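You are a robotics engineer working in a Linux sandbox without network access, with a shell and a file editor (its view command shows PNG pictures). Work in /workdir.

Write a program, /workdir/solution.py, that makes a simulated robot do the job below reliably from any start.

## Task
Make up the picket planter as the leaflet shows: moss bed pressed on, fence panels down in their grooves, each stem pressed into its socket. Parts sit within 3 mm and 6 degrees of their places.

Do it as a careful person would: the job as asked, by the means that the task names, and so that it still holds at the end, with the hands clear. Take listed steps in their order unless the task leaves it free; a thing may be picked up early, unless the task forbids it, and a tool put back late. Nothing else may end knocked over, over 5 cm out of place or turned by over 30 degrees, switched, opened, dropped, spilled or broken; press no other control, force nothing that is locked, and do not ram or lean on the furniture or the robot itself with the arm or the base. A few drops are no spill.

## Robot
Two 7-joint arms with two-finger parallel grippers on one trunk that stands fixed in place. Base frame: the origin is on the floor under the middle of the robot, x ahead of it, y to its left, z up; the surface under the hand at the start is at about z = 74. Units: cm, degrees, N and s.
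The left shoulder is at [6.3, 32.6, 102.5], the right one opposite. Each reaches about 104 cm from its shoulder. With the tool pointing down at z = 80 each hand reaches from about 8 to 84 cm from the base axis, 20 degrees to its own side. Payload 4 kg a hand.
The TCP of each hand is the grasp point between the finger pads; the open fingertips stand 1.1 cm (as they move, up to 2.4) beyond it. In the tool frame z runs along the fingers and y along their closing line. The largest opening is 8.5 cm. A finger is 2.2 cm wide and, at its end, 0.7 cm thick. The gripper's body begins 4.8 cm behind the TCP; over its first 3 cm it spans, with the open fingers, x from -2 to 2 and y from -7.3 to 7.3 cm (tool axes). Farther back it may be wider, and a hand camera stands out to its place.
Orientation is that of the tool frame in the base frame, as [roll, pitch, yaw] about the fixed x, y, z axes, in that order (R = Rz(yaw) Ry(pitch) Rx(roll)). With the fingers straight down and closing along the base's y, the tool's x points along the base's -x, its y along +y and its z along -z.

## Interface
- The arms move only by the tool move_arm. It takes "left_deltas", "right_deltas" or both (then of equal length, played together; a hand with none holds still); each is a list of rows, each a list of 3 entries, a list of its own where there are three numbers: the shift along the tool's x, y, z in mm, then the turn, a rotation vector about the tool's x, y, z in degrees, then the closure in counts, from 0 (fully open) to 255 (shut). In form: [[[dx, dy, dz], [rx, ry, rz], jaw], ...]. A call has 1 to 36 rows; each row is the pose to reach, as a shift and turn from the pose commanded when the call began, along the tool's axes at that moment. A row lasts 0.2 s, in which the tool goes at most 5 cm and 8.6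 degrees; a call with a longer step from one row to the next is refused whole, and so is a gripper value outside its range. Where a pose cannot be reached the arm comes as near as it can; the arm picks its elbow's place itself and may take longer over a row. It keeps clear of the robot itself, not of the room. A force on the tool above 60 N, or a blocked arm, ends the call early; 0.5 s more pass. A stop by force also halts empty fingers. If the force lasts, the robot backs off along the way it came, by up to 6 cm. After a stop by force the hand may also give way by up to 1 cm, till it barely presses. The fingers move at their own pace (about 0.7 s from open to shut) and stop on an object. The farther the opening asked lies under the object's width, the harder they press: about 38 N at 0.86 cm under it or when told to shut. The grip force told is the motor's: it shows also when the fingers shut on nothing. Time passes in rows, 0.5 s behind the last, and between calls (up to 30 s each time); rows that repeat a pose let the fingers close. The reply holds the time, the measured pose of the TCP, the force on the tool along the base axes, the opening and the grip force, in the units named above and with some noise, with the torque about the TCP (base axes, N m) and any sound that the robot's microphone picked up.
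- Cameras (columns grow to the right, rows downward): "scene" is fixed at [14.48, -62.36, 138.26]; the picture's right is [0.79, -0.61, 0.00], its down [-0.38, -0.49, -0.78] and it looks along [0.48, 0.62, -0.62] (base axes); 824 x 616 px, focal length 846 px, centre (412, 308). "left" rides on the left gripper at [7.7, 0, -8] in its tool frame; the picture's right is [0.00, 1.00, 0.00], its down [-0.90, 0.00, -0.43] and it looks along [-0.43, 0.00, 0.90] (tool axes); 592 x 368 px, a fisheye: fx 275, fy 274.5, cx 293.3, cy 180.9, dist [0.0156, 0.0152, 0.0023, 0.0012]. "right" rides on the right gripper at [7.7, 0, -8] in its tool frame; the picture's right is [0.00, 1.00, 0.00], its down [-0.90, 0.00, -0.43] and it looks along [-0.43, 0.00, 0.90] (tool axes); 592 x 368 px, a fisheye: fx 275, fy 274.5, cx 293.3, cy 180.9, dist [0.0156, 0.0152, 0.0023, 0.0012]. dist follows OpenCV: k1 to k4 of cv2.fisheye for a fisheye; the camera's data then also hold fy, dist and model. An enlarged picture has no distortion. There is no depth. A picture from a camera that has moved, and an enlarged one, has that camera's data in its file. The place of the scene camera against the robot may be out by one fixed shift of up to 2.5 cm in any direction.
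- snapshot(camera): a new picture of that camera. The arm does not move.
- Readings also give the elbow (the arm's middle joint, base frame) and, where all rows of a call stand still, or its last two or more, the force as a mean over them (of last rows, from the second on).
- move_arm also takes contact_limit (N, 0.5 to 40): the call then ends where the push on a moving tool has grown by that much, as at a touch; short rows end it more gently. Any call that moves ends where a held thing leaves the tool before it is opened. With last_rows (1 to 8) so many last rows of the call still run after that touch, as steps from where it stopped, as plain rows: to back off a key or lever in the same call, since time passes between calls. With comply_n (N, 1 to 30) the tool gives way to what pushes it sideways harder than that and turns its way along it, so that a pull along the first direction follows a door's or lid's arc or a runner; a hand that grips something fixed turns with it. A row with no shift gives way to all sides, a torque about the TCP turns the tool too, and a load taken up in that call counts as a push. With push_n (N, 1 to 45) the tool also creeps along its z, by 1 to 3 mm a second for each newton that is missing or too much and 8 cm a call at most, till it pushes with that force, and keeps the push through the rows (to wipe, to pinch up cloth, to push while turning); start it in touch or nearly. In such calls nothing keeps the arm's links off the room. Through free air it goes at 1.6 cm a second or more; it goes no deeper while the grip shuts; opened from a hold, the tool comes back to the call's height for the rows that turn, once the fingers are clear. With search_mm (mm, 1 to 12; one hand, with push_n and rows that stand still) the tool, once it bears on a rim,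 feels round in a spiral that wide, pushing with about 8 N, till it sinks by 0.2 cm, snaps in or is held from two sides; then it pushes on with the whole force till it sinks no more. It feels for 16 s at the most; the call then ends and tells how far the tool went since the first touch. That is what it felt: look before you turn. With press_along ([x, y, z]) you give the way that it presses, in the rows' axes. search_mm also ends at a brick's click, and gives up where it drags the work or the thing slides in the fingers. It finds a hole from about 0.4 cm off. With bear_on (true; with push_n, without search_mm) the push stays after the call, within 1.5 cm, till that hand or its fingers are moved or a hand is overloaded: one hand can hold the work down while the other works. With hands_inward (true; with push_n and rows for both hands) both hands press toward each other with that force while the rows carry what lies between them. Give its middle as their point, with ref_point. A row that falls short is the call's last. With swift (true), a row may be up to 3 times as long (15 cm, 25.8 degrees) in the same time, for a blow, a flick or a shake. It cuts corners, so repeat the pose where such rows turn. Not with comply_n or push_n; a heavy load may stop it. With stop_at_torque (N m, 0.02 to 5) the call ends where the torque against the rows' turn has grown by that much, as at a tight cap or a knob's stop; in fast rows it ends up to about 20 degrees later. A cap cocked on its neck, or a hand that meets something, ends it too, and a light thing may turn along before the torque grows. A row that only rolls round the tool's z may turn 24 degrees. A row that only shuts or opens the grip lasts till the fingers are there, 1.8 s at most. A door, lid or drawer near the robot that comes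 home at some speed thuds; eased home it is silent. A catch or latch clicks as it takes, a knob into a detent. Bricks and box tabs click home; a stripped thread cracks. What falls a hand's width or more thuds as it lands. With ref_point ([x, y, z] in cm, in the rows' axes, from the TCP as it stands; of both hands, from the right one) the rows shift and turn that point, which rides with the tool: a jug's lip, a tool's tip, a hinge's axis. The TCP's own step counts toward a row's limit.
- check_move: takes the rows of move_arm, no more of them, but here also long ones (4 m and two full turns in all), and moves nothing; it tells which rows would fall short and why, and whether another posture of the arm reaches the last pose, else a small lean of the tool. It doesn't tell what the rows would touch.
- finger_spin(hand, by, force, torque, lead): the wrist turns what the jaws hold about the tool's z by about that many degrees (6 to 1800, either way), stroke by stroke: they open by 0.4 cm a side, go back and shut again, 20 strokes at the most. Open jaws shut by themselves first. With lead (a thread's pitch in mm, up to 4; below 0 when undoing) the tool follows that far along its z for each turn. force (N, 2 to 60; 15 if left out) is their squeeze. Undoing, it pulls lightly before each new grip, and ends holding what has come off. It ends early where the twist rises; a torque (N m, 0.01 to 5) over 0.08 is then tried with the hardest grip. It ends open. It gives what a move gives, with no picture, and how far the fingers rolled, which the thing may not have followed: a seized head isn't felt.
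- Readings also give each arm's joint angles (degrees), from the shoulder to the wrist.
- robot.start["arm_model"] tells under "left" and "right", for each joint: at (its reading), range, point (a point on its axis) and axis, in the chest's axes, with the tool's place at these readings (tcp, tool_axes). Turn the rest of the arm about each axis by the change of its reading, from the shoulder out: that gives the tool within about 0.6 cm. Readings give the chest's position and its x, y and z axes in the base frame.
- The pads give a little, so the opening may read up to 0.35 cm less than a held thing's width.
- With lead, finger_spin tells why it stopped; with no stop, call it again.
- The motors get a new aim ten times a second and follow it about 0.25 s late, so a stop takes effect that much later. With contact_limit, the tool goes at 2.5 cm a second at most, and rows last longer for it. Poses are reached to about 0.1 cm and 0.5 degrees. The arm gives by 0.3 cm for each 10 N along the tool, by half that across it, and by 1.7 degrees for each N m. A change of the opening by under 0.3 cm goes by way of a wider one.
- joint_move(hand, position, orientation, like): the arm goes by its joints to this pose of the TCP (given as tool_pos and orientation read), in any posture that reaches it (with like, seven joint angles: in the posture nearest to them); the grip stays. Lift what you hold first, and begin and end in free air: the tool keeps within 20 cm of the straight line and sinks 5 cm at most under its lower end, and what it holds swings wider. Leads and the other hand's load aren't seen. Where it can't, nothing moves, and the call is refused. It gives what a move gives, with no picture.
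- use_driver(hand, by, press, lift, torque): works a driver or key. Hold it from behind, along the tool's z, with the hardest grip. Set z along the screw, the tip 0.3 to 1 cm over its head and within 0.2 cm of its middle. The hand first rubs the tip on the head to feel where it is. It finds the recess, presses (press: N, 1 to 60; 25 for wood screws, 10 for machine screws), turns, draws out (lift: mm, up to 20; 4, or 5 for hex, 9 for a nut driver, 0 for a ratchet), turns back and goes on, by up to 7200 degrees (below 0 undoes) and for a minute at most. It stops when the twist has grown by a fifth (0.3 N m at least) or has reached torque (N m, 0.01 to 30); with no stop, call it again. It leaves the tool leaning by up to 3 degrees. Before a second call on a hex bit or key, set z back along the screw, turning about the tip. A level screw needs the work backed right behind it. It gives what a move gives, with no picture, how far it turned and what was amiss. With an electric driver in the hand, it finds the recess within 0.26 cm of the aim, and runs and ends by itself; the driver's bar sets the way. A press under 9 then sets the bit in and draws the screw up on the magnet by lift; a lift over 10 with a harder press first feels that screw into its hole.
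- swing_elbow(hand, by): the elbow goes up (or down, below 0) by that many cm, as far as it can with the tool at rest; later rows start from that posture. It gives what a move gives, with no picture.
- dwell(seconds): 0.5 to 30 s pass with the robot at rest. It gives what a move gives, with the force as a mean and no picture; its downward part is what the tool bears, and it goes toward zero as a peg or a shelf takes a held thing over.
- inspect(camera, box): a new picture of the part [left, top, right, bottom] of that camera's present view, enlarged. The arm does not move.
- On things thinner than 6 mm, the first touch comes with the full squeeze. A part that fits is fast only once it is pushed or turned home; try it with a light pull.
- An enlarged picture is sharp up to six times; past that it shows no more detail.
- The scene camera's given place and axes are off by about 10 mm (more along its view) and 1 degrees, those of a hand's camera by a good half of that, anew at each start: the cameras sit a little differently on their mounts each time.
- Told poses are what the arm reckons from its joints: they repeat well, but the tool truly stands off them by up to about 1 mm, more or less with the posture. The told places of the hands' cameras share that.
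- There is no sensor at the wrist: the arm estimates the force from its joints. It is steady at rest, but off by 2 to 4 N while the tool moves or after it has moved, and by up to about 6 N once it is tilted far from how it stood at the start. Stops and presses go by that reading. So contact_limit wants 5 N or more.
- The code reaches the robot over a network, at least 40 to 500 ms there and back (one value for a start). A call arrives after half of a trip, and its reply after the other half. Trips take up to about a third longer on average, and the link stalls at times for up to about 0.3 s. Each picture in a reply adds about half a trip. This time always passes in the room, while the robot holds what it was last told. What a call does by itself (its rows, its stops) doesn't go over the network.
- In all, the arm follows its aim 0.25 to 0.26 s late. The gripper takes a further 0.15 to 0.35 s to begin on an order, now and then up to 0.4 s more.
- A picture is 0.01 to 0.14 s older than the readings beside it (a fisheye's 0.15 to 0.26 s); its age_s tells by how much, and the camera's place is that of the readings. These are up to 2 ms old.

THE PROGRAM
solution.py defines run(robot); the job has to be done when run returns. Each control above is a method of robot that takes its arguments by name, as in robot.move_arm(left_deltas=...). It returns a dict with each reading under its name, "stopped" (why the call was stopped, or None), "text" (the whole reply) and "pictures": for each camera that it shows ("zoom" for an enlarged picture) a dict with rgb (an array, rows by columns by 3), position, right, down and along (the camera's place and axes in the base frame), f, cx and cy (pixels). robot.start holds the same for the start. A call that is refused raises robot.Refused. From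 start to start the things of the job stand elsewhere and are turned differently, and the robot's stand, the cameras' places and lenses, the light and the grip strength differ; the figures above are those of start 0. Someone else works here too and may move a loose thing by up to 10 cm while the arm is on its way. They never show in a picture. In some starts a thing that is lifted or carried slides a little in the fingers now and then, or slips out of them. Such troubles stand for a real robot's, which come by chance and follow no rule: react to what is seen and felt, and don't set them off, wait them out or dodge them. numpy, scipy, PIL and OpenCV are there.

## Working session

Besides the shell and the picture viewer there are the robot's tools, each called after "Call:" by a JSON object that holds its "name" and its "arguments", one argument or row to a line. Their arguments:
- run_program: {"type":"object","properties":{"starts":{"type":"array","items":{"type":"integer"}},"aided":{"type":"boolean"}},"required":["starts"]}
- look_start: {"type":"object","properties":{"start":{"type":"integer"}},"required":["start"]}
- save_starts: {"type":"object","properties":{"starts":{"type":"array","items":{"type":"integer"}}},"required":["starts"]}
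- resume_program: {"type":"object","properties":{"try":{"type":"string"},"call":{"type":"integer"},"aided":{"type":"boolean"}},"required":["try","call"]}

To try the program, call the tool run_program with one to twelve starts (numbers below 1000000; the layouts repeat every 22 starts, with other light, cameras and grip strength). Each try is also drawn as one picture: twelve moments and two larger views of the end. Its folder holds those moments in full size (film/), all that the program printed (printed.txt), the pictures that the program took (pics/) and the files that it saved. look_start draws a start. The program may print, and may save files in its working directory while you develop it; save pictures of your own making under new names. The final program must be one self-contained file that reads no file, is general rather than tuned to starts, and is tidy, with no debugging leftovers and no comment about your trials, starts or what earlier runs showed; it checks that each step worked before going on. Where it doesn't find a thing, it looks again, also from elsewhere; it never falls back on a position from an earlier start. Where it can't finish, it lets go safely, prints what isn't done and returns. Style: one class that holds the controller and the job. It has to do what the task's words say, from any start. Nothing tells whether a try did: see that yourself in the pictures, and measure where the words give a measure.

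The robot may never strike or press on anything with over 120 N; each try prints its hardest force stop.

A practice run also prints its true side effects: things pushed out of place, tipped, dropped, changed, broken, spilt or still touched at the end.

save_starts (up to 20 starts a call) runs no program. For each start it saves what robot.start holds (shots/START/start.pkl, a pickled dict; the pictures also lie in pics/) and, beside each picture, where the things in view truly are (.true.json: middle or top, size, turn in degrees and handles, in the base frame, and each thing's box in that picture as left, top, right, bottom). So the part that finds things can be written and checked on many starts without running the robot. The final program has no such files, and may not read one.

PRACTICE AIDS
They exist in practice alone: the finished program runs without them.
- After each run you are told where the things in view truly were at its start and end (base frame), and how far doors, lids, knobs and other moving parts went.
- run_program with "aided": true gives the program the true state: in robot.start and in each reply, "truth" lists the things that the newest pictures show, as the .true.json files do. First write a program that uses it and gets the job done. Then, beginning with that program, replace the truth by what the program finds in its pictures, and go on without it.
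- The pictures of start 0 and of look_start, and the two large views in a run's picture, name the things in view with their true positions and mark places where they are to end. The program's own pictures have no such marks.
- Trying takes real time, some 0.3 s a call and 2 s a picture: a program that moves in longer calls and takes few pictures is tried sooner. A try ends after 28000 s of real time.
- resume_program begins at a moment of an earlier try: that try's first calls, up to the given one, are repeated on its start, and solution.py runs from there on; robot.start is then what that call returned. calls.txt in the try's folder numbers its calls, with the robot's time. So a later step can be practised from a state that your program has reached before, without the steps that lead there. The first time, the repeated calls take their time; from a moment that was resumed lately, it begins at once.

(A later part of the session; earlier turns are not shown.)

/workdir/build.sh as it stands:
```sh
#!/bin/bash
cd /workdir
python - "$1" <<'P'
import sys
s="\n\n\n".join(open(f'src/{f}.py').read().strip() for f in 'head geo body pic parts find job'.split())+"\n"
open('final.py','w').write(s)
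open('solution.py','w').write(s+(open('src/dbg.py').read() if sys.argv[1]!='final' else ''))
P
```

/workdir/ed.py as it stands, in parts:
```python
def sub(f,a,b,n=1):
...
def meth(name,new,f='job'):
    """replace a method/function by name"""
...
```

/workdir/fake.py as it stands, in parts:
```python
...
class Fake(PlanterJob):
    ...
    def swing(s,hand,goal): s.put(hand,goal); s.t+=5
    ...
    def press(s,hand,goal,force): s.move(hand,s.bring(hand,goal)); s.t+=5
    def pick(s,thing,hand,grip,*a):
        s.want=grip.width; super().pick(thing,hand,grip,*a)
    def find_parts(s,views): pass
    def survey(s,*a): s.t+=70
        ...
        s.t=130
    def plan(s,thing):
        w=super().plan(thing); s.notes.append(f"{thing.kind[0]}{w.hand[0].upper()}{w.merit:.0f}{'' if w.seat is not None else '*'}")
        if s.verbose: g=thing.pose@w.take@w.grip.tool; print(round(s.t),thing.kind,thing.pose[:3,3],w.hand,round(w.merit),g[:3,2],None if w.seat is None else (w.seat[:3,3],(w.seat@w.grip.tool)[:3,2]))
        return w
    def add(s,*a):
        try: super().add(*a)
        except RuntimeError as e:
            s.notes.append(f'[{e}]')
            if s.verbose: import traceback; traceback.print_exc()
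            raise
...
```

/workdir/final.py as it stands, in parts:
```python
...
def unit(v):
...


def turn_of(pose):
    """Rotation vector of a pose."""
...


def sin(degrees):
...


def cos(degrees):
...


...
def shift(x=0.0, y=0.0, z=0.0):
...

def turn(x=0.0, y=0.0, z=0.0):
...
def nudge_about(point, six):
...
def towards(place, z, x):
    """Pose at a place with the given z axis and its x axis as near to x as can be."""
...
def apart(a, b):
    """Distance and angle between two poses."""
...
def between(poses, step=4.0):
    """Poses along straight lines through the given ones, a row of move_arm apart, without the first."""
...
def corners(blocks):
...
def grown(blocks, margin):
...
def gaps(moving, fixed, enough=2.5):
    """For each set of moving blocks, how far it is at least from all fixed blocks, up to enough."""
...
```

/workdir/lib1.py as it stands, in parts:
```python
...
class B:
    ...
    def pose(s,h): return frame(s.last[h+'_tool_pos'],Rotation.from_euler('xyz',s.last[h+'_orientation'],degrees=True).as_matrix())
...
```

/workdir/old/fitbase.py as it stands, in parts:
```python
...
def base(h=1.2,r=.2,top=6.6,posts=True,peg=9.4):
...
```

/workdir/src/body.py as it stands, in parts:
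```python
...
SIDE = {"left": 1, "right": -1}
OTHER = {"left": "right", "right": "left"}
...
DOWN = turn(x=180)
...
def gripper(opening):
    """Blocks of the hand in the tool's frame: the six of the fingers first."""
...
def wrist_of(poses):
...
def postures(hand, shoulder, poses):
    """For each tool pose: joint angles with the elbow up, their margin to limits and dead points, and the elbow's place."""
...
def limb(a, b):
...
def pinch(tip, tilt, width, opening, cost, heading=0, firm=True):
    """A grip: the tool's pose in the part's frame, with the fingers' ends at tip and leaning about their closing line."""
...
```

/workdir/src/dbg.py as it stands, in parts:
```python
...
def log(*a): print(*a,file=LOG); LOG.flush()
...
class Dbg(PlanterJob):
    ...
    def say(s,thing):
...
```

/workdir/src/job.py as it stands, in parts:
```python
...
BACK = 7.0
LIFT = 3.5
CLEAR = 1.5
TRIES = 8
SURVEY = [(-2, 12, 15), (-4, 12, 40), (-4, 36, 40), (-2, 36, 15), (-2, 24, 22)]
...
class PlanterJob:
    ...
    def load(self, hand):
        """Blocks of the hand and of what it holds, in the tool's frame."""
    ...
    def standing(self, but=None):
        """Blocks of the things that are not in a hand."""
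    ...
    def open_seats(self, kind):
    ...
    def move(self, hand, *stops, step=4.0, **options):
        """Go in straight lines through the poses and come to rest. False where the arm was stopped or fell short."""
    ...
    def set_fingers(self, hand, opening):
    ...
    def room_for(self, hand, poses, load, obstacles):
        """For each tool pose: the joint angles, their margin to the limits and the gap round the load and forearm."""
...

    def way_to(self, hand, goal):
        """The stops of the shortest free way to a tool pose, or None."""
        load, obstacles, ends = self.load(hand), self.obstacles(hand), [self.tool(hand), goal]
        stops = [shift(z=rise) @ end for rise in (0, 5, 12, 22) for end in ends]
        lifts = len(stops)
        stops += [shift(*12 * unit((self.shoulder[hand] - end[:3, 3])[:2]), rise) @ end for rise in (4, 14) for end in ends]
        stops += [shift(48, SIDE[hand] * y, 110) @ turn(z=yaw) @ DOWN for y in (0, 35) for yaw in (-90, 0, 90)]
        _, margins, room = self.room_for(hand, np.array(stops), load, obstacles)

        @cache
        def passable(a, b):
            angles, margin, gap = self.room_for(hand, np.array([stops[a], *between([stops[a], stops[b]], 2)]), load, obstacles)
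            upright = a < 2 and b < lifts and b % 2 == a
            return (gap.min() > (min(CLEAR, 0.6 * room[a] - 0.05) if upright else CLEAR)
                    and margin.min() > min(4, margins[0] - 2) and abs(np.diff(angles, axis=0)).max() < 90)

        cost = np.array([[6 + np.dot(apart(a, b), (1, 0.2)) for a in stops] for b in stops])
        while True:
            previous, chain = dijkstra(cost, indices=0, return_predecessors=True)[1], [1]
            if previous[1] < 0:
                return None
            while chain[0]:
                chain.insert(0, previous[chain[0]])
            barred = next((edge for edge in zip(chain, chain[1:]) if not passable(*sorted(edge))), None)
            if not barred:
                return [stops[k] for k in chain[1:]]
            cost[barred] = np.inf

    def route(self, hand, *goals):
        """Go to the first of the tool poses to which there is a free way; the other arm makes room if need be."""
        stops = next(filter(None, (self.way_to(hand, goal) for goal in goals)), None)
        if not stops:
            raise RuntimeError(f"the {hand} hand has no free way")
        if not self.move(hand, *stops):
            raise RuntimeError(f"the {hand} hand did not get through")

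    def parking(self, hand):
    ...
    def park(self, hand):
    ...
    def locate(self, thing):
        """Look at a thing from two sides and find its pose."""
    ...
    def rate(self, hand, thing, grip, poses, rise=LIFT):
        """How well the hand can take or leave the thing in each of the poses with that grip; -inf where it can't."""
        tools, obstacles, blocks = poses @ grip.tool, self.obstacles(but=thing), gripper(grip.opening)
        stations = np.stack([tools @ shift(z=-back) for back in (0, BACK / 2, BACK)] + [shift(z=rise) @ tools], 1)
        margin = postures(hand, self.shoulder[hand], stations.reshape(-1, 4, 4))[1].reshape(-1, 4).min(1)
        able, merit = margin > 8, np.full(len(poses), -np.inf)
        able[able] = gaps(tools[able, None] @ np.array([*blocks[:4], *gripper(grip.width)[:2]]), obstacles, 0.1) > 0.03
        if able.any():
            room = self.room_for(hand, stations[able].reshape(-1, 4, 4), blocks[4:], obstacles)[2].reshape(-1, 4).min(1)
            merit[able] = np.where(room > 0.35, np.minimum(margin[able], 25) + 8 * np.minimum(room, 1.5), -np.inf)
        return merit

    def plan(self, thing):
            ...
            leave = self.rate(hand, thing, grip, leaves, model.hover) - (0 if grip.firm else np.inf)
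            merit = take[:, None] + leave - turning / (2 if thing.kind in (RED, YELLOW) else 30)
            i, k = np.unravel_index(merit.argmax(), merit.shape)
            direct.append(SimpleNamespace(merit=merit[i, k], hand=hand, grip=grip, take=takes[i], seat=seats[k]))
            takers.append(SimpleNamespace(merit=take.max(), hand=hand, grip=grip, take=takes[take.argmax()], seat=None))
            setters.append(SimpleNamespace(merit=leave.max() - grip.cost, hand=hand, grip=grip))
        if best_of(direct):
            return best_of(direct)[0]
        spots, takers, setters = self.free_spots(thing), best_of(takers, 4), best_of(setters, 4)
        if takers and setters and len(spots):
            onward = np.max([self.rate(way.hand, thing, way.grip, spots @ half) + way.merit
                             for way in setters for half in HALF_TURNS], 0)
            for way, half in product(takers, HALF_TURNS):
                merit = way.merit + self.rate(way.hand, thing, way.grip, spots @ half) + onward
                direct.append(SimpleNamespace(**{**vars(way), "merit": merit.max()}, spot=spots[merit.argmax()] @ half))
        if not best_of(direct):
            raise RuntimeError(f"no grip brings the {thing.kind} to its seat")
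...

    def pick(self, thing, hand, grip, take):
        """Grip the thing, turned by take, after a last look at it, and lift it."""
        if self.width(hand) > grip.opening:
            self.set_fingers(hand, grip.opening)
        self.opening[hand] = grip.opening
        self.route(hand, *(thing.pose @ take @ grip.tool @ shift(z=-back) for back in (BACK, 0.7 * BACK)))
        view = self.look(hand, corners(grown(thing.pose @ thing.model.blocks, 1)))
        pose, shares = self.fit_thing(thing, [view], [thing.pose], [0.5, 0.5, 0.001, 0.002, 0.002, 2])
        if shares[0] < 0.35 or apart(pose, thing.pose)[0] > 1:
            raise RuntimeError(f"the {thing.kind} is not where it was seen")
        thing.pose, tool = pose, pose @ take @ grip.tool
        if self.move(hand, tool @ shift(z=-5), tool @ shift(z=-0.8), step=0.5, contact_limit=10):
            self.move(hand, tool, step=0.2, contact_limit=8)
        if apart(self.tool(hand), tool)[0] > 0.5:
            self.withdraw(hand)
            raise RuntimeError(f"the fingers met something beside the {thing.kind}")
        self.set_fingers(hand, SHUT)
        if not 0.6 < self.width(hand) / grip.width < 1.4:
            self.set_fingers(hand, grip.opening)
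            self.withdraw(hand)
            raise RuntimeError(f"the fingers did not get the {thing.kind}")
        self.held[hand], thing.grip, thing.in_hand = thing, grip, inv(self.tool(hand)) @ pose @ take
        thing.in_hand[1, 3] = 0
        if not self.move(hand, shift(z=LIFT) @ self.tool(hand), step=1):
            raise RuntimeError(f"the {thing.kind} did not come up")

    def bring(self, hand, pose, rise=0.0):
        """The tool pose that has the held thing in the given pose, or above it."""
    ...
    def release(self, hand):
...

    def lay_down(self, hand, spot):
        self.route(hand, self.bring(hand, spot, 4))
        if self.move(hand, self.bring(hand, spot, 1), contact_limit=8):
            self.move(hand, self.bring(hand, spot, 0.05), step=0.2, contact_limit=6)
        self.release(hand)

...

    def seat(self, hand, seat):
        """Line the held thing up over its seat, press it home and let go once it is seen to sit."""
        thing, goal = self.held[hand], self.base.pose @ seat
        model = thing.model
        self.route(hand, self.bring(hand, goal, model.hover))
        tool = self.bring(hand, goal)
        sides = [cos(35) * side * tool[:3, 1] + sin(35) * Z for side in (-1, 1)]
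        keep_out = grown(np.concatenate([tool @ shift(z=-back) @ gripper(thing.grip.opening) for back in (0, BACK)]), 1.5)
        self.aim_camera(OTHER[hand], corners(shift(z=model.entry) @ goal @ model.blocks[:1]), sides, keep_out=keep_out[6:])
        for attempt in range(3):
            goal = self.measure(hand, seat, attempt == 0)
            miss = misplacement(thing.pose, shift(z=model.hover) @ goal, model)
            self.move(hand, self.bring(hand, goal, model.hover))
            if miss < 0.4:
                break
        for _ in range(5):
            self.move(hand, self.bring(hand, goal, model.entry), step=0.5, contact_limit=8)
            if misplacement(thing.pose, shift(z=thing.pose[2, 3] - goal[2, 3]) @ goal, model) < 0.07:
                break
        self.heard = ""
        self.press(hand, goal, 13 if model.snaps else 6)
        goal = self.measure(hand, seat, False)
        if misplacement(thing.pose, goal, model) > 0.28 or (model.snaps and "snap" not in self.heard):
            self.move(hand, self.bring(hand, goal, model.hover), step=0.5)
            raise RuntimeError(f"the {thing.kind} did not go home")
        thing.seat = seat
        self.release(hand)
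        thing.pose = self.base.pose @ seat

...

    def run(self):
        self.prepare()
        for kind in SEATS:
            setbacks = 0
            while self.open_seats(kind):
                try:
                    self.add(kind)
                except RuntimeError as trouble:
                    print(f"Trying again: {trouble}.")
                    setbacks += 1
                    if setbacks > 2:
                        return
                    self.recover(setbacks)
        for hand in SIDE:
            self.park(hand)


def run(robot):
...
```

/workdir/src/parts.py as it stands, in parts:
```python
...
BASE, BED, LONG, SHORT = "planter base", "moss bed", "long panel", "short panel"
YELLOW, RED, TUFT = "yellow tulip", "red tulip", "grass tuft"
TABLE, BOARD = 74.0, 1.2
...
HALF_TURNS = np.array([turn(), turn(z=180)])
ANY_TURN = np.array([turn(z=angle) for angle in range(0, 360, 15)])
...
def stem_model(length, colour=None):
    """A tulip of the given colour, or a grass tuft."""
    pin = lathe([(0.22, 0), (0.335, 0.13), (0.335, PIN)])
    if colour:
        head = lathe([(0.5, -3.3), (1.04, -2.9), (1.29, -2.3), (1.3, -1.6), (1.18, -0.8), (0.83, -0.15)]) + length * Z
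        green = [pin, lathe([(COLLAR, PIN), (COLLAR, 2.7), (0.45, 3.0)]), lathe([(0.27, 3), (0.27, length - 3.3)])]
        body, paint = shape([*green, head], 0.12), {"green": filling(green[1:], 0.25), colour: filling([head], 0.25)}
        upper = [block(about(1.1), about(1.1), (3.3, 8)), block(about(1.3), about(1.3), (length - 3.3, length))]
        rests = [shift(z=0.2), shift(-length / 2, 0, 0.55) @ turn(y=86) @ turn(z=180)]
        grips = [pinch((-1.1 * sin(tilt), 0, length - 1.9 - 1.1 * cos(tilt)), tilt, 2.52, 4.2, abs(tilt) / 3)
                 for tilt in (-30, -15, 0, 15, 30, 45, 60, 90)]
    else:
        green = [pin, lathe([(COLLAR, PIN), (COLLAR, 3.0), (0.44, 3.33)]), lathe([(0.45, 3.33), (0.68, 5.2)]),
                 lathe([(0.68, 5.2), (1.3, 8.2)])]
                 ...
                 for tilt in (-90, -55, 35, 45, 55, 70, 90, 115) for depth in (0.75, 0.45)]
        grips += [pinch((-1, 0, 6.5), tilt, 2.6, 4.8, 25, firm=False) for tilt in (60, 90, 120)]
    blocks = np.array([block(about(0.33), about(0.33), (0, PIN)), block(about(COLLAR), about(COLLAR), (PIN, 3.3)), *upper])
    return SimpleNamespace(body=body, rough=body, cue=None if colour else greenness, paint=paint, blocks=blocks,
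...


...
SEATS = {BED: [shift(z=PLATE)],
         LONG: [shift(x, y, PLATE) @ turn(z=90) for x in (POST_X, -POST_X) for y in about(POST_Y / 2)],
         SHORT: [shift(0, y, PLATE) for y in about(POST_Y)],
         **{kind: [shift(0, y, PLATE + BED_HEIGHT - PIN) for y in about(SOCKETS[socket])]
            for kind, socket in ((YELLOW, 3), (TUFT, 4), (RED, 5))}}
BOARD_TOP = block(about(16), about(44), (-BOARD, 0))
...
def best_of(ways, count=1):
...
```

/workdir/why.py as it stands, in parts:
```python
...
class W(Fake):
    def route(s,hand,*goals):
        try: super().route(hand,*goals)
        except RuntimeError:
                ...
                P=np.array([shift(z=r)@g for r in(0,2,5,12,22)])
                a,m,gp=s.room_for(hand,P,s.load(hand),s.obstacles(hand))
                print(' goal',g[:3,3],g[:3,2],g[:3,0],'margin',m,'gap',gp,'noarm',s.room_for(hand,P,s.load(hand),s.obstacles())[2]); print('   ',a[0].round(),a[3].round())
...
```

View /workdir/v/a.png

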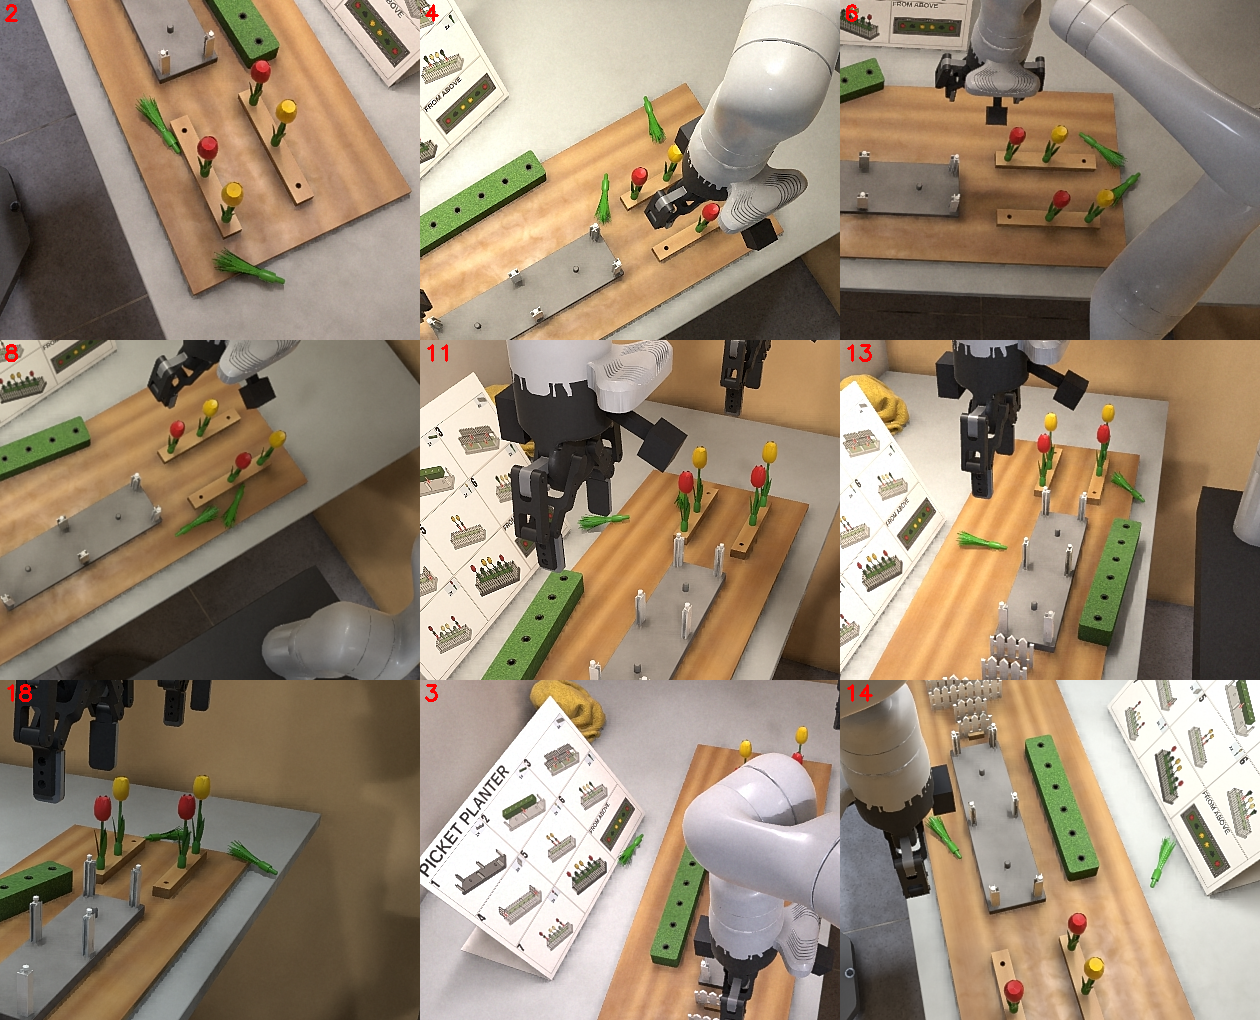

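```bash
cd /workdir && cat > e1.py <<'E'
from ed import *
sub('parts','''        grips += [pinch((-1, 0, 6.5), tilt, 2.6, 4.8, 25, firm=False) for tilt in (60, 90, 120)]
''','''        grips += [pinch((1.1 * abs(cos(tilt)) - depth, 0, z + 0.8 * cos(tilt) * -1), tilt, width, width + 1.2,
                        abs(tilt - 90) / 6 + cost - 12 * depth, firm=False)
                  for z, width, cost in ((0.3, 0.67, 45), (2.3, 1.27, 25), (4.6, 1.7, 30), (7.8, 2.6, 35))
                  for depth in (0.3, 0.45 * width) for tilt in (50, 70, 90, 110, 130)]
'''.replace(" + 0.8 * cos(tilt) * -1"," + cos(tilt)"))
meth('arm','''
    def arm(self, hand, parked=False):
        """Blocks of a whole arm, as it stands or as it would when parked."""
        tool, elbow = self.tool(hand), np.array(self.readings[hand + "_elbow"])
        if parked:
            tool = self.parking(hand)
            elbow = postures(hand, self.shoulder[hand], tool[None])[2][0]
        return np.array([*tool @ self.load(hand), limb(elbow, wrist_of(tool)), limb(self.shoulder[hand], elbow)])
''')
meth('obstacles','''
    def obstacles(self, hand, but=None, other_parked=False):
        return np.array([*self.ground, *self.fixtures, *self.standing(but), *grown(self.arm(OTHER[hand], other_parked), 1.5)])
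''')
sub('job','for rise in (0, 5, 12, 22) for end in ends]','for rise in (0, 2, 5, 12, 22) for end in ends]\n        stops += [end @ shift(z=-8) for end in ends]')
meth('route','''
    def route(self, hand, *goals, ask_room=True):
        """Go to the first of the tool poses to which there is a free way and give its number.

        The other arm makes room if need be.
        """
        for number, goal in enumerate(goals):
            stops = self.way_to(hand, goal)
            if stops:
                if not self.move(hand, *stops):
                    raise RuntimeError(f"the {hand} hand did not get through")
                return number
        if not ask_room or self.held[OTHER[hand]]:
            raise RuntimeError(f"the {hand} hand has no free way")
        self.route(OTHER[hand], self.parking(OTHER[hand]), ask_room=False)
        return self.route(hand, *goals, ask_room=False)
''')
sub('job','tools, obstacles, blocks = poses @ grip.tool, self.obstacles(but=thing), gripper(grip.opening)','tools, obstacles, blocks = poses @ grip.tool, self.obstacles(hand, thing, other_parked=True), gripper(grip.opening)')
meth('plan','''
    def seats_for(self, thing):
        """The poses on the base in which the thing may go next. The far side of the fence comes first."""
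        seats = self.open_seats(thing.kind)
        return np.concatenate([seat @ thing.model.turns for seat in seats if seat[0, 3] == seats[0][0, 3]])

    def rate_seats(self, hand, thing, grip, poses):
        """How well the thing, gripped in each of the poses, goes to each of its seats. Tulips keep their heading."""
        goals = self.base.pose @ self.seats_for(thing)
        turning = norm(turn_of((inv(poses)[:, None] @ goals).reshape(-1, 4, 4)), axis=1).reshape(len(poses), -1)
        merit = self.rate(hand, thing, grip, goals, thing.model.hover) if grip.firm else -np.inf
        return merit - turning / (2 if thing.kind in (RED, YELLOW) else 30)

    def rate_spots(self, thing):
        """Poses in which the thing would lie clear on the board, and how well it gets from each to a seat."""
        spots = np.array([self.board @ shift(x, y) @ turn(z=yaw) @ thing.model.rests[-1] @ half for half in HALF_TURNS
                          for x in range(-12, 13, 4) for y in range(-36, 37, 8) for yaw in range(0, 360, 30)])
        blocks = spots[:, None] @ thing.model.blocks
        inside = abs(corners(inv(self.board @ BOARD_TOP) @ blocks)[:, :2]).reshape(len(spots), -1).max(1) < 0.97
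        spots = spots[inside][gaps(blocks[inside], np.array([*self.fixtures, *self.standing(thing)])) > 2]
        setters = [SimpleNamespace(hand=hand, grip=grip, merit=self.rate_seats(hand, thing, grip, thing.pose[None]).max() - grip.cost)
                   for hand, grip in product(SIDE, thing.model.grips)]
        onward = np.full(len(spots), -np.inf)
        for way in best_of(setters, 4):
            onward = np.maximum(onward, self.rate(way.hand, thing, way.grip, spots) + way.merit)
        onward = np.tile(onward.reshape(2, -1).max(0), 2) - norm(spots[:, :3, 3] - thing.pose[:3, 3], axis=1) / 8
        return spots[onward > -np.inf], onward[onward > -np.inf]

    def plan(self, thing):
        """The best ways to take the thing so that it can go to a seat, or else to a spot from which it can."""
        leans = (0, -9, 9) if thing.kind == BED else (0,)
        takes = np.concatenate([thing.model.turns @ nudge_about(2 * Z, (0, 0, 0, 0, lean, 0)) for lean in leans])
        direct, takers = [], []
        for hand, grip in product(SIDE, thing.model.grips):
            take = self.rate(hand, thing, grip, thing.pose @ takes) - grip.cost - 100 * abs(takes[:, 2, 0])
            if take.max() > -np.inf:
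                merit = take + self.rate_seats(hand, thing, grip, thing.pose @ takes).max(1)
                direct.append(SimpleNamespace(merit=merit.max(), hand=hand, grip=grip, take=takes[merit.argmax()]))
                takers.append(SimpleNamespace(merit=take.max(), hand=hand, grip=grip, take=takes[take.argmax()]))
        if best_of(direct) or not takers:
            return best_of(direct, 4)
        (spots, onward), takers = self.rate_spots(thing), best_of(takers, 6)
        for way in takers:
            way.merit += np.max(self.rate(way.hand, thing, way.grip, spots) + onward) if len(spots) else -np.inf
        return best_of(takers, 4)
''')
meth('free_spots','')
meth('lay_down','''
    def lay_down(self, hand):
        """Put the held thing on the board, such that it can be taken anew in a better grip."""
        thing = self.held[hand]
        spots, onward = self.rate_spots(thing)
        spots = spots[ranking(self.rate(hand, thing, thing.grip, spots) + onward)] if len(spots) else ()
        spot = spots[self.route(hand, *(self.bring(hand, spot, 4) for spot in spots))]
        if self.move(hand, self.bring(hand, spot, 1), contact_limit=8):
            self.move(hand, self.bring(hand, spot, 0.05), step=0.2, contact_limit=6)
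        self.release(hand)
''')
sub('job','''    def seat(self, hand, seat):
        """Line the held thing up over its seat, press it home and let go once it is seen to sit."""
        thing, goal = self.held[hand], self.base.pose @ seat
        model = thing.model
        self.route(hand, self.bring(hand, goal, model.hover))
''','''    def seat(self, hand, seats):
        """Line the held thing up over one of the seats, press it home and let go once it is seen to sit."""
        thing, model = self.held[hand], self.held[hand].model
        seat = seats[self.route(hand, *(self.bring(hand, goal, model.hover) for goal in self.base.pose @ seats))]
        goal = self.base.pose @ seat
''')
meth('add','''
    def fetch(self, kind):
        """Pick up a loose part of that kind; gives the hand that holds it."""
        for thing in [thing for thing in self.things if thing.kind == kind and thing.seat is None]:
            if thing.pose[2, 2] < 0.999:
                self.locate(thing)
            for way in self.plan(thing):
                self.park(OTHER[way.hand])
                if self.approach(thing, way):
                    self.pick(thing, way)
                    return way.hand
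        raise RuntimeError(f"no {kind} can be taken")

    def add(self, kind):
        """Bring one more part of a kind to its seat, or nearer to it."""
        hand = next((hand for hand in SIDE if self.held[hand]), None) or self.fetch(kind)
        thing = self.held[hand]
        seats = self.seats_for(thing)[ranking(self.rate_seats(hand, thing, thing.grip, thing.pose[None])[0])]
        if len(seats):
            self.seat(hand, seats)
        else:
            self.lay_down(hand)
''')
sub('job','''    def pick(self, thing, hand, grip, take):
        """Grip the thing, turned by take, after a last look at it, and lift it."""
        if self.width(hand) > grip.opening:
            self.set_fingers(hand, grip.opening)
        self.opening[hand] = grip.opening
        self.route(hand, *(thing.pose @ take @ grip.tool @ shift(z=-back) for back in (BACK, 0.7 * BACK)))
''','''    def approach(self, thing, way):
        """Bring the open hand in front of the thing. False where there is no free way."""
        self.set_fingers(way.hand, way.grip.opening)
        stops = self.way_to(way.hand, thing.pose @ way.take @ way.grip.tool @ shift(z=-BACK))
        return bool(stops) and self.move(way.hand, *stops)

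    def pick(self, thing, way):
        """Grip the thing after a last look at it, and lift it."""
        hand, grip, take = way.hand, way.grip, way.take
''')
open('src/parts.py','a').write('''

def ranking(merits, count=6):
    """Numbers of the best of those that are possible."""
    order = np.argsort(-merits)[:count]
    return order[merits[order] > -np.inf]
''')
s=open('fake.py').read()
s=s.replace('''    def pick(s,thing,hand,grip,*a):
        s.want=grip.width; super().pick(thing,hand,grip,*a)''','''    def pick(s,thing,w):
        s.want=w.grip.width; s.notes.append(f"{thing.kind[0]}{w.hand[0].upper()}{w.merit:.0f}")
        if s.verbose: g=thing.pose@w.take@w.grip.tool; print(round(s.t),thing.kind,thing.pose[:3,3],w.hand,round(w.merit),g[:3,2],'w',w.grip.width,'cost',w.grip.cost)
        super().pick(thing,w)
    def lay_down(s,hand): s.notes[-1]+='*'; super().lay_down(hand)''')
i=s.index('    def plan(s,thing)'); k=s.index('    def add(s')
s=s[:i]+s[k:]
open('fake.py','w').write(s)
E
python e1.py && export OMP_NUM_THREADS=1 && time python fake.py | sed 's/\[the /[/g; s/ hand has no free way/ nfw/g' | cut -c1-200
```

```text
0 13 t=808 cpu=18 mR73 lL71 lL71 lL71 lL71 sL74 sL67 yR74 yR74 gR114* gR56 gL111* gL56 rR74 rR74
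1 13 t=716 cpu=12 mR73 lL71 lL71 lL71 lL71 sL74 sR67 yR74 yR74 gL57 gR40 rR74 rR74
2 13 t=803 cpu=15 mR73 lL71 lL71 lL71 lL71 sL74 sL59 yR74 yR74 gR100* gR56 gR118* gL56 rR74 rR69
3 10 t=642 cpu=13 mR71 lL71 lL61 lL71 lL66 sL74 sR67 yR74 yR74 gR108* gR56 gR107* [right nfw] <<the right nfw>>
4 13 t=777 cpu=15 mR73 lL71 lL71 lL71 lL71 sL74 sR67 yR74 yR74 gR127* gR56 gR92* gL56 rR74 rR74
5 13 t=786 cpu=17 mL72 lL71 lL61 lL71 lL71 sL74 sR67 yR74 yR74 gR120* gL56 gR126* gR59 rR74 rR74
6 13 t=783 cpu=16 mL72 lL71 lL71 lL71 lL71 sL74 sL67 yR74 yR72 gR113* gR56 gR119* gL56 rR74 rR69
7 13 t=814 cpu=17 mL72 lL71 lL71 lL71 lL71 sL74 sR67 yR74 yR74 gR117* gR58 gL97* gL56 rR74 rR71
8 13 t=799 cpu=16 mL73 lL71 lL71 lL71 lL71 sL74 sL67 yR74 yR72 gR103* gR56 gL100* gL56 rR74 rR69
9 10 t=790 cpu=14 mL64 lL71 lL61 lL71 lL66 sL74 sR67 yR74 yR74 gR111* gL56 [no grass tuft can be taken] [no grass tuft can be taken] [no grass tuft can be taken]
10 13 t=794 cpu=16 mL73 lL71 lL71 lL71 lL71 sL74 sL67 yR74 yR74 gR128* gR59 gR107* gL56 rR74 rR74
11 13 t=775 cpu=15 mL73 lL71 lL71 lL71 lL71 sL74 sL67 yR74 yR74 gR126* gR59 gR121* gL56 rR74 rR74
12 13 t=796 cpu=15 mR73 lL71 lL61 lL71 lL66 sL74 sR67 yR74 yR74 gR108* gL56 gR103* gR56 rR74 rR74
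13 13 t=787 cpu=17 mL73 lL71 lL71 lL71 lL71 sL74 sL67 yR74 yR72 gL90* gL56 gR120* gR53 rR74 rR69
14 13 t=800 cpu=15 mL65 lL71 lL50 lL71 lL65 sL74 sR59 yR74 yR74 gR104* gL55 gR102* gR56 rR74 rR69
15 13 t=810 cpu=16 mL73 lL71 lL71 lL71 lL71 sL74 sR67 yR74 yR74 gR123* gR56 gL117* gL56 rR74 rR74
16 13 t=777 cpu=15 mL73 lL71 lL71 lL71 lL71 sL74 sR67 yR74 yR74 gR46 gR130* gL56 rR74 rR71
17 13 t=810 cpu=14 mL57 lL71 lL61 lL71 lL71 sL74 sL59 yR74 yR68 gR103* gL56 gR125* gR56 rR74 rR69
18 10 t=819 cpu=17 mR73 lL71 lL61 lL71 lL66 sL74 sR67 yR74 yR74 gR125* gR59 gR122* [no grass tuft can be taken] [no grass tuft can be taken] [no grass tuft can be taken]
19 9 t=536 cpu=7 mL73 lL71 lL71 lL71 lL71 sL74 sL67 yR74 yR74 gR32 [right nfw] <<the right nfw>>
20 13 t=769 cpu=12 mR73 lL71 lL71 lL71 lL71 sL74 sR67 yR74 yR74 gR59 gR114* gL56 rR74 rR74
21 13 t=746 cpu=12 mL73 lL71 lL71 lL71 lL71 sL74 sL67 yR74 yR74 gR113* gR56 gL43 rR74 rR74
real	2m45.382s
user	5m18.331s
sys	0m3.797s
```

```bash
cd /workdir && sed -i 's/def route(s,hand,\*goals):/def route(s,hand,*goals,**k):/; s/try: super().route(hand,\*goals)/try: return super().route(hand,*goals,**k)/; s/,'"'"'noarm'"'"',s.room_for(hand,P,s.load(hand),s.obstacles())\[2\])/)/' why.py && export OMP_NUM_THREADS=1; for n in 3 19; do echo == $n; python why.py $n 2>&1 | cut -c1-220 | tail -7; done & 
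cd /workdir; cat > t.py <<'E'
from topv import *
for n in (9,18):
    j=Fake(n)
    import io,contextlib
    with contextlib.redirect_stdout(io.StringIO()): j.run()
    th=[t for t in j.things if t.kind==TUFT and t.seat is None][0]
    print(n,th.pose[:3,3],th.pose[:3,2],j.open_seats(TUFT)[0][:3,3],j.base.pose[:3,3])
    for h in SIDE:
        print(h,'take',[ (round(j.rate(h,th,g,th.pose@ANY_TURN).max(),0)) for g in th.model.grips[:24]])
        print(h,'seat',[ (round(j.rate_seats(h,th,g,th.pose[None]).max(),0)) for g in th.model.grips[:16]])
    W=j.plan(th); print([(w.hand,w.merit,(th.pose@w.take@w.grip.tool)[:3,2]) for w in W])
E
OMP_NUM_THREADS=1 python t.py | sed 's/np.float64//g; s/(-inf)/-/g' > t.out; wait; cat t.out
```

```text
== 3
FAIL right 6 from [ 79.26 -22.45  80.22] [ 0.39  0.24 -0.89] [-0.76 -0.47 -0.45] other [ 50.  32. 110.]
 goal [ 73.   -10.18  81.92] [ 0.    0.47 -0.88] [-0.   -0.88 -0.47] margin [40.   40.   40.   35.68 -6.42] gap [2.5 2.5 2.5 2.5 2.5]
    [  -5.   69.  -38.   46.    8.   66. -102.] [  -3.   62.  -39.   36.    7.   80. -106.]
 goal [ 69.   -10.18  81.92] [ 0.    0.47 -0.88] [-0.   -0.88 -0.47] margin [40.   40.   40.   40.   30.42] gap [1.88 2.5  2.5  2.5  2.5 ]
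    [  -8.   64.  -40.   60.    9.   57. -104.] [  -8.   56.  -41.   52.    7.   71. -108.]
 goal [ 79.26 -22.45  80.22] [ 0.39  0.24 -0.89] [-0.76 -0.47 -0.45] margin [40.   40.   40.   40.   32.98] gap [-1.38 -0.47  0.89  2.5   2.5 ]
    [   8.   58.   12.   67.  -38.   37. -125.] [   9.   49.   13.   60.  -30.   50. -135.]
== 19
FAIL right 1 from [ 41.17 -13.24  81.25] [ 0.13  0.73 -0.67] [0.12 0.66 0.74] other [ 50.  42. 110.]
 goal [52.   -8.61 85.96] [ 0.    0.57 -0.82] [ 0.   -0.82 -0.57] margin [40. 40. 40. 40. 40.] gap [1.46 1.9  1.9  2.5  2.5 ]
    [ -22.   48.  -49.  101.    1.   33. -103.] [ -26.   38.  -57.   94.   -1.   50. -110.]
 goal [ 41.17 -13.24  81.25] [ 0.13  0.73 -0.67] [0.12 0.66 0.74] margin [12.7  12.76 13.28 16.45 19.21] gap [0.55 2.5  2.5  2.5  2.5 ]
    [-50.  72. -72. 132.  85.  17.   4.] [-50.  37. -64. 129. -36.  23. 108.]
9 [ 50.05 -31.9   75.7 ] [0.94 0.32 0.12] [ 0.   -7.05  3.6 ] [ 57.  -10.   75.2]
left take [-, -, -, -, -, -, -, -, -, -, -, -, -, -, -, -, -, -, -, -, -, -, -, -]
left seat [-, -, -, -, -, -, -, -, -, -, -, -, -, -, -, -]
right take [-, -, -, -, -, -, -, -, -, -, -, -, -, -, -, -, -, -, -, -, -, -, -, -]
right seat [-, -, -, -, (25.0), (25.0), -, -, -, -, -, -, -, -, -, -]
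[]
18 [ 75.5  -18.33  75.73] [-0.5   0.86  0.14] [0.   7.05 3.6 ] [ 57.  -10.   75.2]
left take [-, -, (37.0), (37.0), (37.0), (37.0), (37.0), (37.0), (37.0), (37.0), -, -, -, -, -, -, (37.0), -, -, -, -, (37.0), -, -]
left seat [-, -, -, -, (25.0), (25.0), -, -, -, -, -, -, -, -, -, -]
right take [-, -, (37.0), (37.0), (37.0), (37.0), (37.0), (37.0), (37.0), (37.0), (37.0), (37.0), -, -, -, -, (37.0), (37.0), -, -, -, (37.0), (37.0), -]
right seat [-, -, -, -, -, -, -, -, -, -, -, -, -, -, -, -]
[('left', (56.26005974769065), array([ 0.37, -0.63, -0.68])), ('left', (47.26005974769065), array([ 0.37, -0.63, -0.68]))]
```

```bash
cd /workdir && cat > e1.py <<'E'
from ed import *
meth('way_to','''
    def way_to(self, hand, goal):
        """The stops of the shortest free way to a tool pose, or None. Only straight up from its ends it may be narrow."""
        load, obstacles, ends = self.load(hand), self.obstacles(hand), [self.tool(hand), goal]
        stops = [shift(z=rise) @ end for rise in (0, 2, 5, 12, 22) for end in ends] + [end @ shift(z=-8) for end in ends]
        lifts = len(stops)
        stops += [shift(*12 * unit((self.shoulder[hand] - end[:3, 3])[:2]), rise) @ end for rise in (4, 14) for end in ends]
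        stops += [towards(end[:3, 3] + rise * Z, -Z, end[:3, 0] - 0.1 * end[:3, 2]) for rise in (10, 20) for end in ends]
        stops += [shift(48, SIDE[hand] * y, 108) @ turn(z=yaw) @ DOWN for y in (0, 35) for yaw in (-120, -60, 0, 60, 120)]
        _, margins, room = self.room_for(hand, np.array(stops), load, obstacles)

        @cache
        def passable(a, b):
            angles, margin, gap = self.room_for(hand, np.array([stops[a], *between([stops[a], stops[b]], 2)]), load, obstacles)
            straight = a < 2 and b < lifts and b % 2 == a
            return (gap.min() > (min(CLEAR, 0.6 * room[a], room[a]) - 0.05 if straight else CLEAR)
                    and margin.min() > min(4, margins[0] - 2) and abs(np.diff(angles, axis=0)).max() < 90)

        cost = np.array([[6 + np.dot(apart(a, b), (1, 0.2)) for a in stops] for b in stops])
        cost[:, 2:][:, (room[2:] < CLEAR) | (margins[2:] < 4)] = np.inf
        while True:
            previous, chain = dijkstra(cost, indices=0, return_predecessors=True)[1], [1]
            if previous[1] < 0:
                return None
            while chain[0]:
                chain.insert(0, previous[chain[0]])
            barred = next((edge for edge in zip(chain, chain[1:]) if not passable(*sorted(edge))), None)
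            if not barred:
                return [stops[k] for k in chain[1:]]
            cost[barred] = np.inf
''')
sub('parts','((0.3, 0.67, 45),','((-0.3, 0.67, 45),')
E
python e1.py; cat > t.py <<'E'
from topv import *
for n in (9,18,19,3):
    j=Fake(n)
    import io,contextlib
    with contextlib.redirect_stdout(io.StringIO()): j.run()
    print(n,' '.join(j.notes))
    L=[t for t in j.things if t.kind==TUFT and t.seat is None]
    if not L: continue
    th=L[0]
    print(n,th.pose[:3,3],th.pose[:3,2],j.open_seats(TUFT)[0][:3,3],j.base.pose[:3,3])
    W=j.plan(th); print([(w.hand,w.merit,(th.pose@w.take@w.grip.tool)[:3,2]) for w in W])
    for w in W[:1]:
        g=th.pose@w.take@w.grip.tool@shift(z=-BACK); P=np.array([shift(z=r)@g for r in(0,2,5,12,22)])
        print(j.room_for(w.hand,P,j.load(w.hand),j.obstacles(w.hand)))
    if not W:
        for g in th.model.grips[16:]:
            T=th.pose@ANY_TURN@g.tool; B=gripper(g.opening); O=j.obstacles('right',th,True)
            a=gaps(T[:,None]@B[:4],O); b=gaps(T[:,None]@B[4:],O); k=np.minimum(a,b-.3).argmax()
            print(g.width,round(g.cost),a[k].round(2),b[k].round(2),k*15,end=' | ')
E
OMP_NUM_THREADS=1 python t.py | sed 's/np.float64//g; s/(-inf)/-/g'
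```

```text
9 mL64 lL71 lL61 lL71 lL66 sL74 sR67 yR74 yR74 gR111* gL56 [no grass tuft can be taken] [no grass tuft can be taken] [no grass tuft can be taken]
9 [ 50.05 -31.9   75.7 ] [0.94 0.32 0.12] [ 0.   -7.05  3.6 ] [ 57.  -10.   75.2]
[]
0.67 48 -0.91 -1.73 0 | 0.67 45 -0.51 0.72 345 | 0.67 41 -0.34 1.31 0 | 0.67 45 0.01 1.56 0 | 0.67 48 -0.01 1.94 0 | 0.67 48 -0.91 -1.73 0 | 0.67 45 -0.51 0.72 345 | 0.67 41 -0.34 1.31 0 | 0.67 45 0.01 1.56 0 | 0.67 48 -0.01 1.94 0 | 1.27 28 -0.83 -1.73 15 | 1.27 25 -1.0 0.05 15 | 1.27 21 -0.56 0.62 330 | 1.27 25 -0.59 1.25 330 | 1.27 28 -0.64 1.51 345 | 1.27 25 -0.81 -1.73 15 | 1.27 21 -1.23 0.12 15 | 1.27 18 -0.8 0.46 330 | 1.27 21 -0.82 1.02 330 | 1.27 25 -0.85 1.25 345 | 1.7 33 0.91 -1.81 0 | 1.7 30 0.46 -0.67 0 | 1.7 26 0.01 0.33 15 | 1.7 30 -0.4 0.63 330 | 1.7 33 -0.5 0.47 330 | 1.7 27 0.54 -2.27 0 | 1.7 24 0.52 -1.13 0 | 1.7 21 -0.3 0.39 15 | 1.7 24 -0.59 0.7 345 | 1.7 27 -0.7 1.3 345 | 2.6 38 -0.22 -1.54 0 | 2.6 35 -0.54 -1.64 345 | 2.6 31 0.47 -0.2 15 | 2.6 35 0.43 -0.16 0 | 2.6 38 0.59 0.48 0 | 2.6 28 -0.65 -1.85 0 | 2.6 24 -0.47 -1.67 0 | 2.6 21 -0.36 -0.22 15 | 2.6 24 -0.41 -0.42 15 | 2.6 28 0.19 0.45 0 | 18 mR73 lL71 lL61 lL71 lL66 sL74 sR67 yR74 yR74 gR125* gR59 gR122* [no grass tuft can be taken] [no grass tuft can be taken] [no grass tuft can be taken]
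18 [ 75.5  -18.33  75.73] [-0.5   0.86  0.14] [0.   7.05 3.6 ] [ 57.  -10.   75.2]
[('left', (56.26005974769065), array([ 0.37, -0.63, -0.68])), ('left', (47.26005974769065), array([ 0.37, -0.63, -0.68]))]
(array([[ 20.98,  57.83,  -5.91,  74.77, -70.71,  22.91,  98.96],
       [ -1.19,  67.79, -55.71,  74.57,  55.  ,  19.29,   2.07],
       [ -1.5 ,  65.3 , -56.97,  73.93,  51.25,  21.94,   4.45],
       [  3.62,  54.17, -43.64,  70.82,  14.89,  23.99,  28.52],
       [  4.26,  48.27, -45.62,  62.19,  13.12,  37.05,  26.86]]), array([40.  , 38.58, 40.  , 40.  , 40.  ]), array([1.81, 2.5 , 2.5 , 2.5 , 2.5 ]))Traceback (most recent call last):
  File "/workdir/src/job.py", line 558, in run
    self.add(kind)
    ~~~~~~~~^^^^^^
  File "/workdir/fake.py", line 54, in add
    try: super().add(*a)
         ~~~~~~~~~~~^^^^
  File "/workdir/src/job.py", line 542, in add
    self.seat(hand, seats)
    ~~~~~~~~~^^^^^^^^^^^^^
  File "/workdir/src/job.py", line 473, in seat
    seat = seats[self.route(hand, *(self.bring(hand, goal, model.hover) for goal in self.base.pose @ seats))]
                 ~~~~~~~~~~^^^^^^^^^^^^^^^^^^^^^^^^^^^^^^^^^^^^^^^^^^^^^^^^^^^^^^^^^^^^^^^^^^^^^^^^^^^^^^^^^
  File "/workdir/src/job.py", line 158, in route
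    return self.route(hand, *goals, ask_room=False)
           ~~~~~~~~~~^^^^^^^^^^^^^^^^^^^^^^^^^^^^^^
  File "/workdir/src/job.py", line 156, in route
    raise RuntimeError(f"the {hand} hand has no free way")
RuntimeError: the right hand has no free way

During handling of the above exception, another exception occurred:

Traceback (most recent call last):
  File "/workdir/t.py", line 5, in <module>
    with contextlib.redirect_stdout(io.StringIO()): j.run()
                                                    ~~~~~^^
  File "/workdir/src/job.py", line 564, in run
    self.recover(setbacks)
    ~~~~~~~~~~~~^^^^^^^^^^
  File "/workdir/src/job.py", line 548, in recover
    self.park(hand)
    ~~~~~~~~~^^^^^^
  File "/workdir/src/job.py", line 165, in park
    self.route(hand, self.parking(hand))
    ~~~~~~~~~~^^^^^^^^^^^^^^^^^^^^^^^^^^
  File "/workdir/src/job.py", line 158, in route
    return self.route(hand, *goals, ask_room=False)
           ~~~~~~~~~~^^^^^^^^^^^^^^^^^^^^^^^^^^^^^^
  File "/workdir/src/job.py", line 156, in route
    raise RuntimeError(f"the {hand} hand has no free way")
RuntimeError: the right hand has no free way
```

```bash
cd /workdir && cat > e1.py <<'E'
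from ed import *
sub('job','abs(np.diff(angles, axis=0)).max() < 90)','abs(np.diff(angles, axis=0)).max() < 200)')
meth('rate','''
    def rate(self, hand, thing, grip, poses, rise=LIFT, slack=0.0):
        """How well the hand can take or leave the thing in each of the poses with that grip; -inf where it can't.

        With slack it may graze what stands about by that much.
        """
        tools, obstacles, blocks = poses @ grip.tool, self.obstacles(hand, thing, other_parked=True), gripper(grip.opening)
        obstacles[len(self.ground):] = grown(obstacles[len(self.ground):], -slack)
        stations = np.stack([tools @ shift(z=-back) for back in (0, BACK / 2, BACK)] + [shift(z=rise) @ tools], 1)
        margin = postures(hand, self.shoulder[hand], stations.reshape(-1, 4, 4))[1].reshape(-1, 4).min(1)
        able, merit = margin > 8, np.full(len(poses), -np.inf)
        able[able] = gaps(tools[able, None] @ np.array([*blocks[:4], *gripper(grip.width)[:2]]), obstacles, 0.1) > 0.03
        if able.any():
            room = self.room_for(hand, stations[able].reshape(-1, 4, 4), blocks[4:], obstacles)[2].reshape(-1, 4).min(1)
            merit[able] = np.where(room > 0.35, np.minimum(margin[able], 25) + 8 * np.minimum(room, 1.5), -np.inf)
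        return merit
''')
sub('job','def plan(self, thing):','def plan(self, thing, slack):')
sub('job','take = self.rate(hand, thing, grip, thing.pose @ takes) -','take = self.rate(hand, thing, grip, thing.pose @ takes, slack=slack) -')
meth('fetch','''
    def fetch(self, kind):
        """Pick up a loose part of that kind; gives the hand that holds it."""
        loose = [thing for thing in self.things if thing.kind == kind and thing.seat is None]
        for slack, thing in product((0, 0.25, 0.5), loose):
            if not slack and thing.pose[2, 2] < 0.999:
                self.locate(thing)
            for way in self.plan(thing, slack):
                self.park(OTHER[way.hand])
                if self.approach(thing, way):
                    self.pick(thing, way)
                    return way.hand
        raise RuntimeError(f"no {kind} can be taken")
''')
sub('dbg','''    def plan(s,thing):
        t=time.process_time(); w=super().plan(thing); g=thing.pose@w.take@w.grip.tool
        log('  plan',w.hand,'merit',round(w.merit,1),'cost',round(w.grip.cost,1),'z',g[:3,2],'x',g[:3,0],'seat',None if w.seat is None else (w.seat[:3,3],(w.seat@w.grip.tool)[:3,2]),getattr(w,'spot',np.eye(4))[:3,3],f'{time.process_time()-t:.1f}s'); return w
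''','''    def pick(s,thing,w):
        g=thing.pose@w.take@w.grip.tool
        log('  pick',w.hand,'merit',round(w.merit,1),'w',w.grip.width,'cost',round(w.grip.cost,1),'z',g[:3,2],'x',g[:3,0],'call',s.robot.n); super().pick(thing,w)
    def lay_down(s,hand): th=s.held[hand]; super().lay_down(hand); log('  laid',s.say(th),'call',s.robot.n)
    def press(s,hand,goal,force): super().press(hand,goal,force); log('  pressed',hand,(inv(s.base.pose)@goal)[:3,3],'z',s.tool(hand)[:3,2],s.heard)
''')
E
python e1.py; export OMP_NUM_THREADS=1 && time python fake.py | sed 's/\[the /[/g; s/ hand has no free way/ nfw/g' | cut -c1-200 | awk '{ $5=$6=$7=$8=$9=$10=$11=$12=$13=""; print }'
```

```text
0 13 t=809 cpu=18          gR114* gR56 gL111* gL56 rR74 rR74
1 13 t=715 cpu=13          gL57 gR40 rR74 rR74
2 13 t=803 cpu=17          gR100* gR56 gR118* gL56 rR74 rR69
3 13 t=797 cpu=15          gR108* gR56 gR107* gL56 rR74 rR74
4 13 t=776 cpu=15          gR127* gR56 gR92* gL56 rR74 rR74
5 13 t=785 cpu=16          gR120* gL56 gR126* gR59 rR74 rR74
6 13 t=782 cpu=17          gR113* gR56 gR119* gL56 rR74 rR69
7 13 t=803 cpu=17          gR117* gR58 gL97* gL56 rR74 rR71
8 13 t=799 cpu=17          gR103* gR56 gL100* gL56 rR74 rR69
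9 13 t=812 cpu=18          gR111* gL56 gR94* gR56 rR74 rR74
10 13 t=796 cpu=17          gR128* gR59 gR107* gL56 rR74 rR74
11 13 t=775 cpu=16          gR126* gR59 gR121* gL56 rR74 rR74
12 13 t=796 cpu=16          gR108* gL56 gR103* gR56 rR74 rR74
13 13 t=788 cpu=17          gL90* gL56 gR120* gR53 rR74 rR69
14 13 t=799 cpu=15          gR104* gL55 gR102* gR56 rR74 rR69
15 13 t=809 cpu=18          gR123* gR56 gL117* gL56 rR74 rR74
16 13 t=773 cpu=19          gR46 gR130* gL56 rR74 rR71
17 13 t=810 cpu=20          gR103* gL56 gR125* gR56 rR74 rR69
18 13 t=784 cpu=21          gR125* gR59 gR122* gL56 rR74 rR74
19 13 t=750 cpu=19          gR32 gR124* gL56 rR74 rR74
20 13 t=768 cpu=18          gR59 gR114* gL56 rR74 rR74
21 13 t=746 cpu=18          gR113* gR56 gL43 rR74 rR74
real	3m11.465s
user	6m5.606s
sys	0m3.613s
```

```bash
cd /workdir && cat > e1.py <<'E'
from ed import *
meth('recover','''
    def retreat(self, hand):
        """Park the hand in the planned posture; where no way is found, it goes straight up first."""
        try:
            self.park(hand)
        except RuntimeError:
            self.move(hand, shift(z=max(0, TABLE + 28 - self.tool(hand)[2, 3])) @ self.tool(hand), contact_limit=20)
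        self.swing(hand, self.parking(hand))

    def recover(self, attempt):
        """Clear the work and, unless a part is in hand, look for everything anew and from other places."""
        for hand in SIDE:
            self.retreat(hand)
        if self.board is not None and not any(self.held.values()):
            self.find_parts(self.survey((3 * cos(130 * attempt), 5 * sin(130 * attempt))))

    def persist(self, step, *arguments):
        """Try a step till it works out; False if it never does."""
        for attempt in range(TRIES):
            try:
                if attempt:
                    self.recover(attempt)
                step(*arguments)
                return True
            except (RuntimeError, self.robot.Refused) as trouble:
                print(f"Setback: {trouble}.")
        return False
''')
meth('run','''
    def run(self):
        going = self.persist(self.prepare)
        for kind in SEATS:
            for _ in range(3 * len(SEATS[kind])):
                if going and self.open_seats(kind):
                    going = self.persist(self.add, kind)
            going = going and not self.open_seats(kind)
        for hand in SIDE:
            self.retreat(hand)
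        missing = [f"{len(self.open_seats(kind))} x {kind}" for kind in SEATS if self.open_seats(kind)]
        print("Not done: " + ", ".join(missing) if missing else "The planter is made up.")
''')
sub('job','TRIES = 8','TRIES = 3')
E
python e1.py; ./build.sh; OMP_NUM_THREADS=1 python fake.py 1 | tail -3
```

```text
675 red tulip [ 47.5 -36.   75.4] right 74 [ 0. -0. -1.] w 2.52 cost 0.0
The planter is made up.
725.4000000000011 ['mR73', 'lL71', 'lL71', 'lL71', 'lL71', 'sL74', 'sR67', 'yR74', 'yR74', 'gL57', 'gR40', 'rR74', 'rR74']
```

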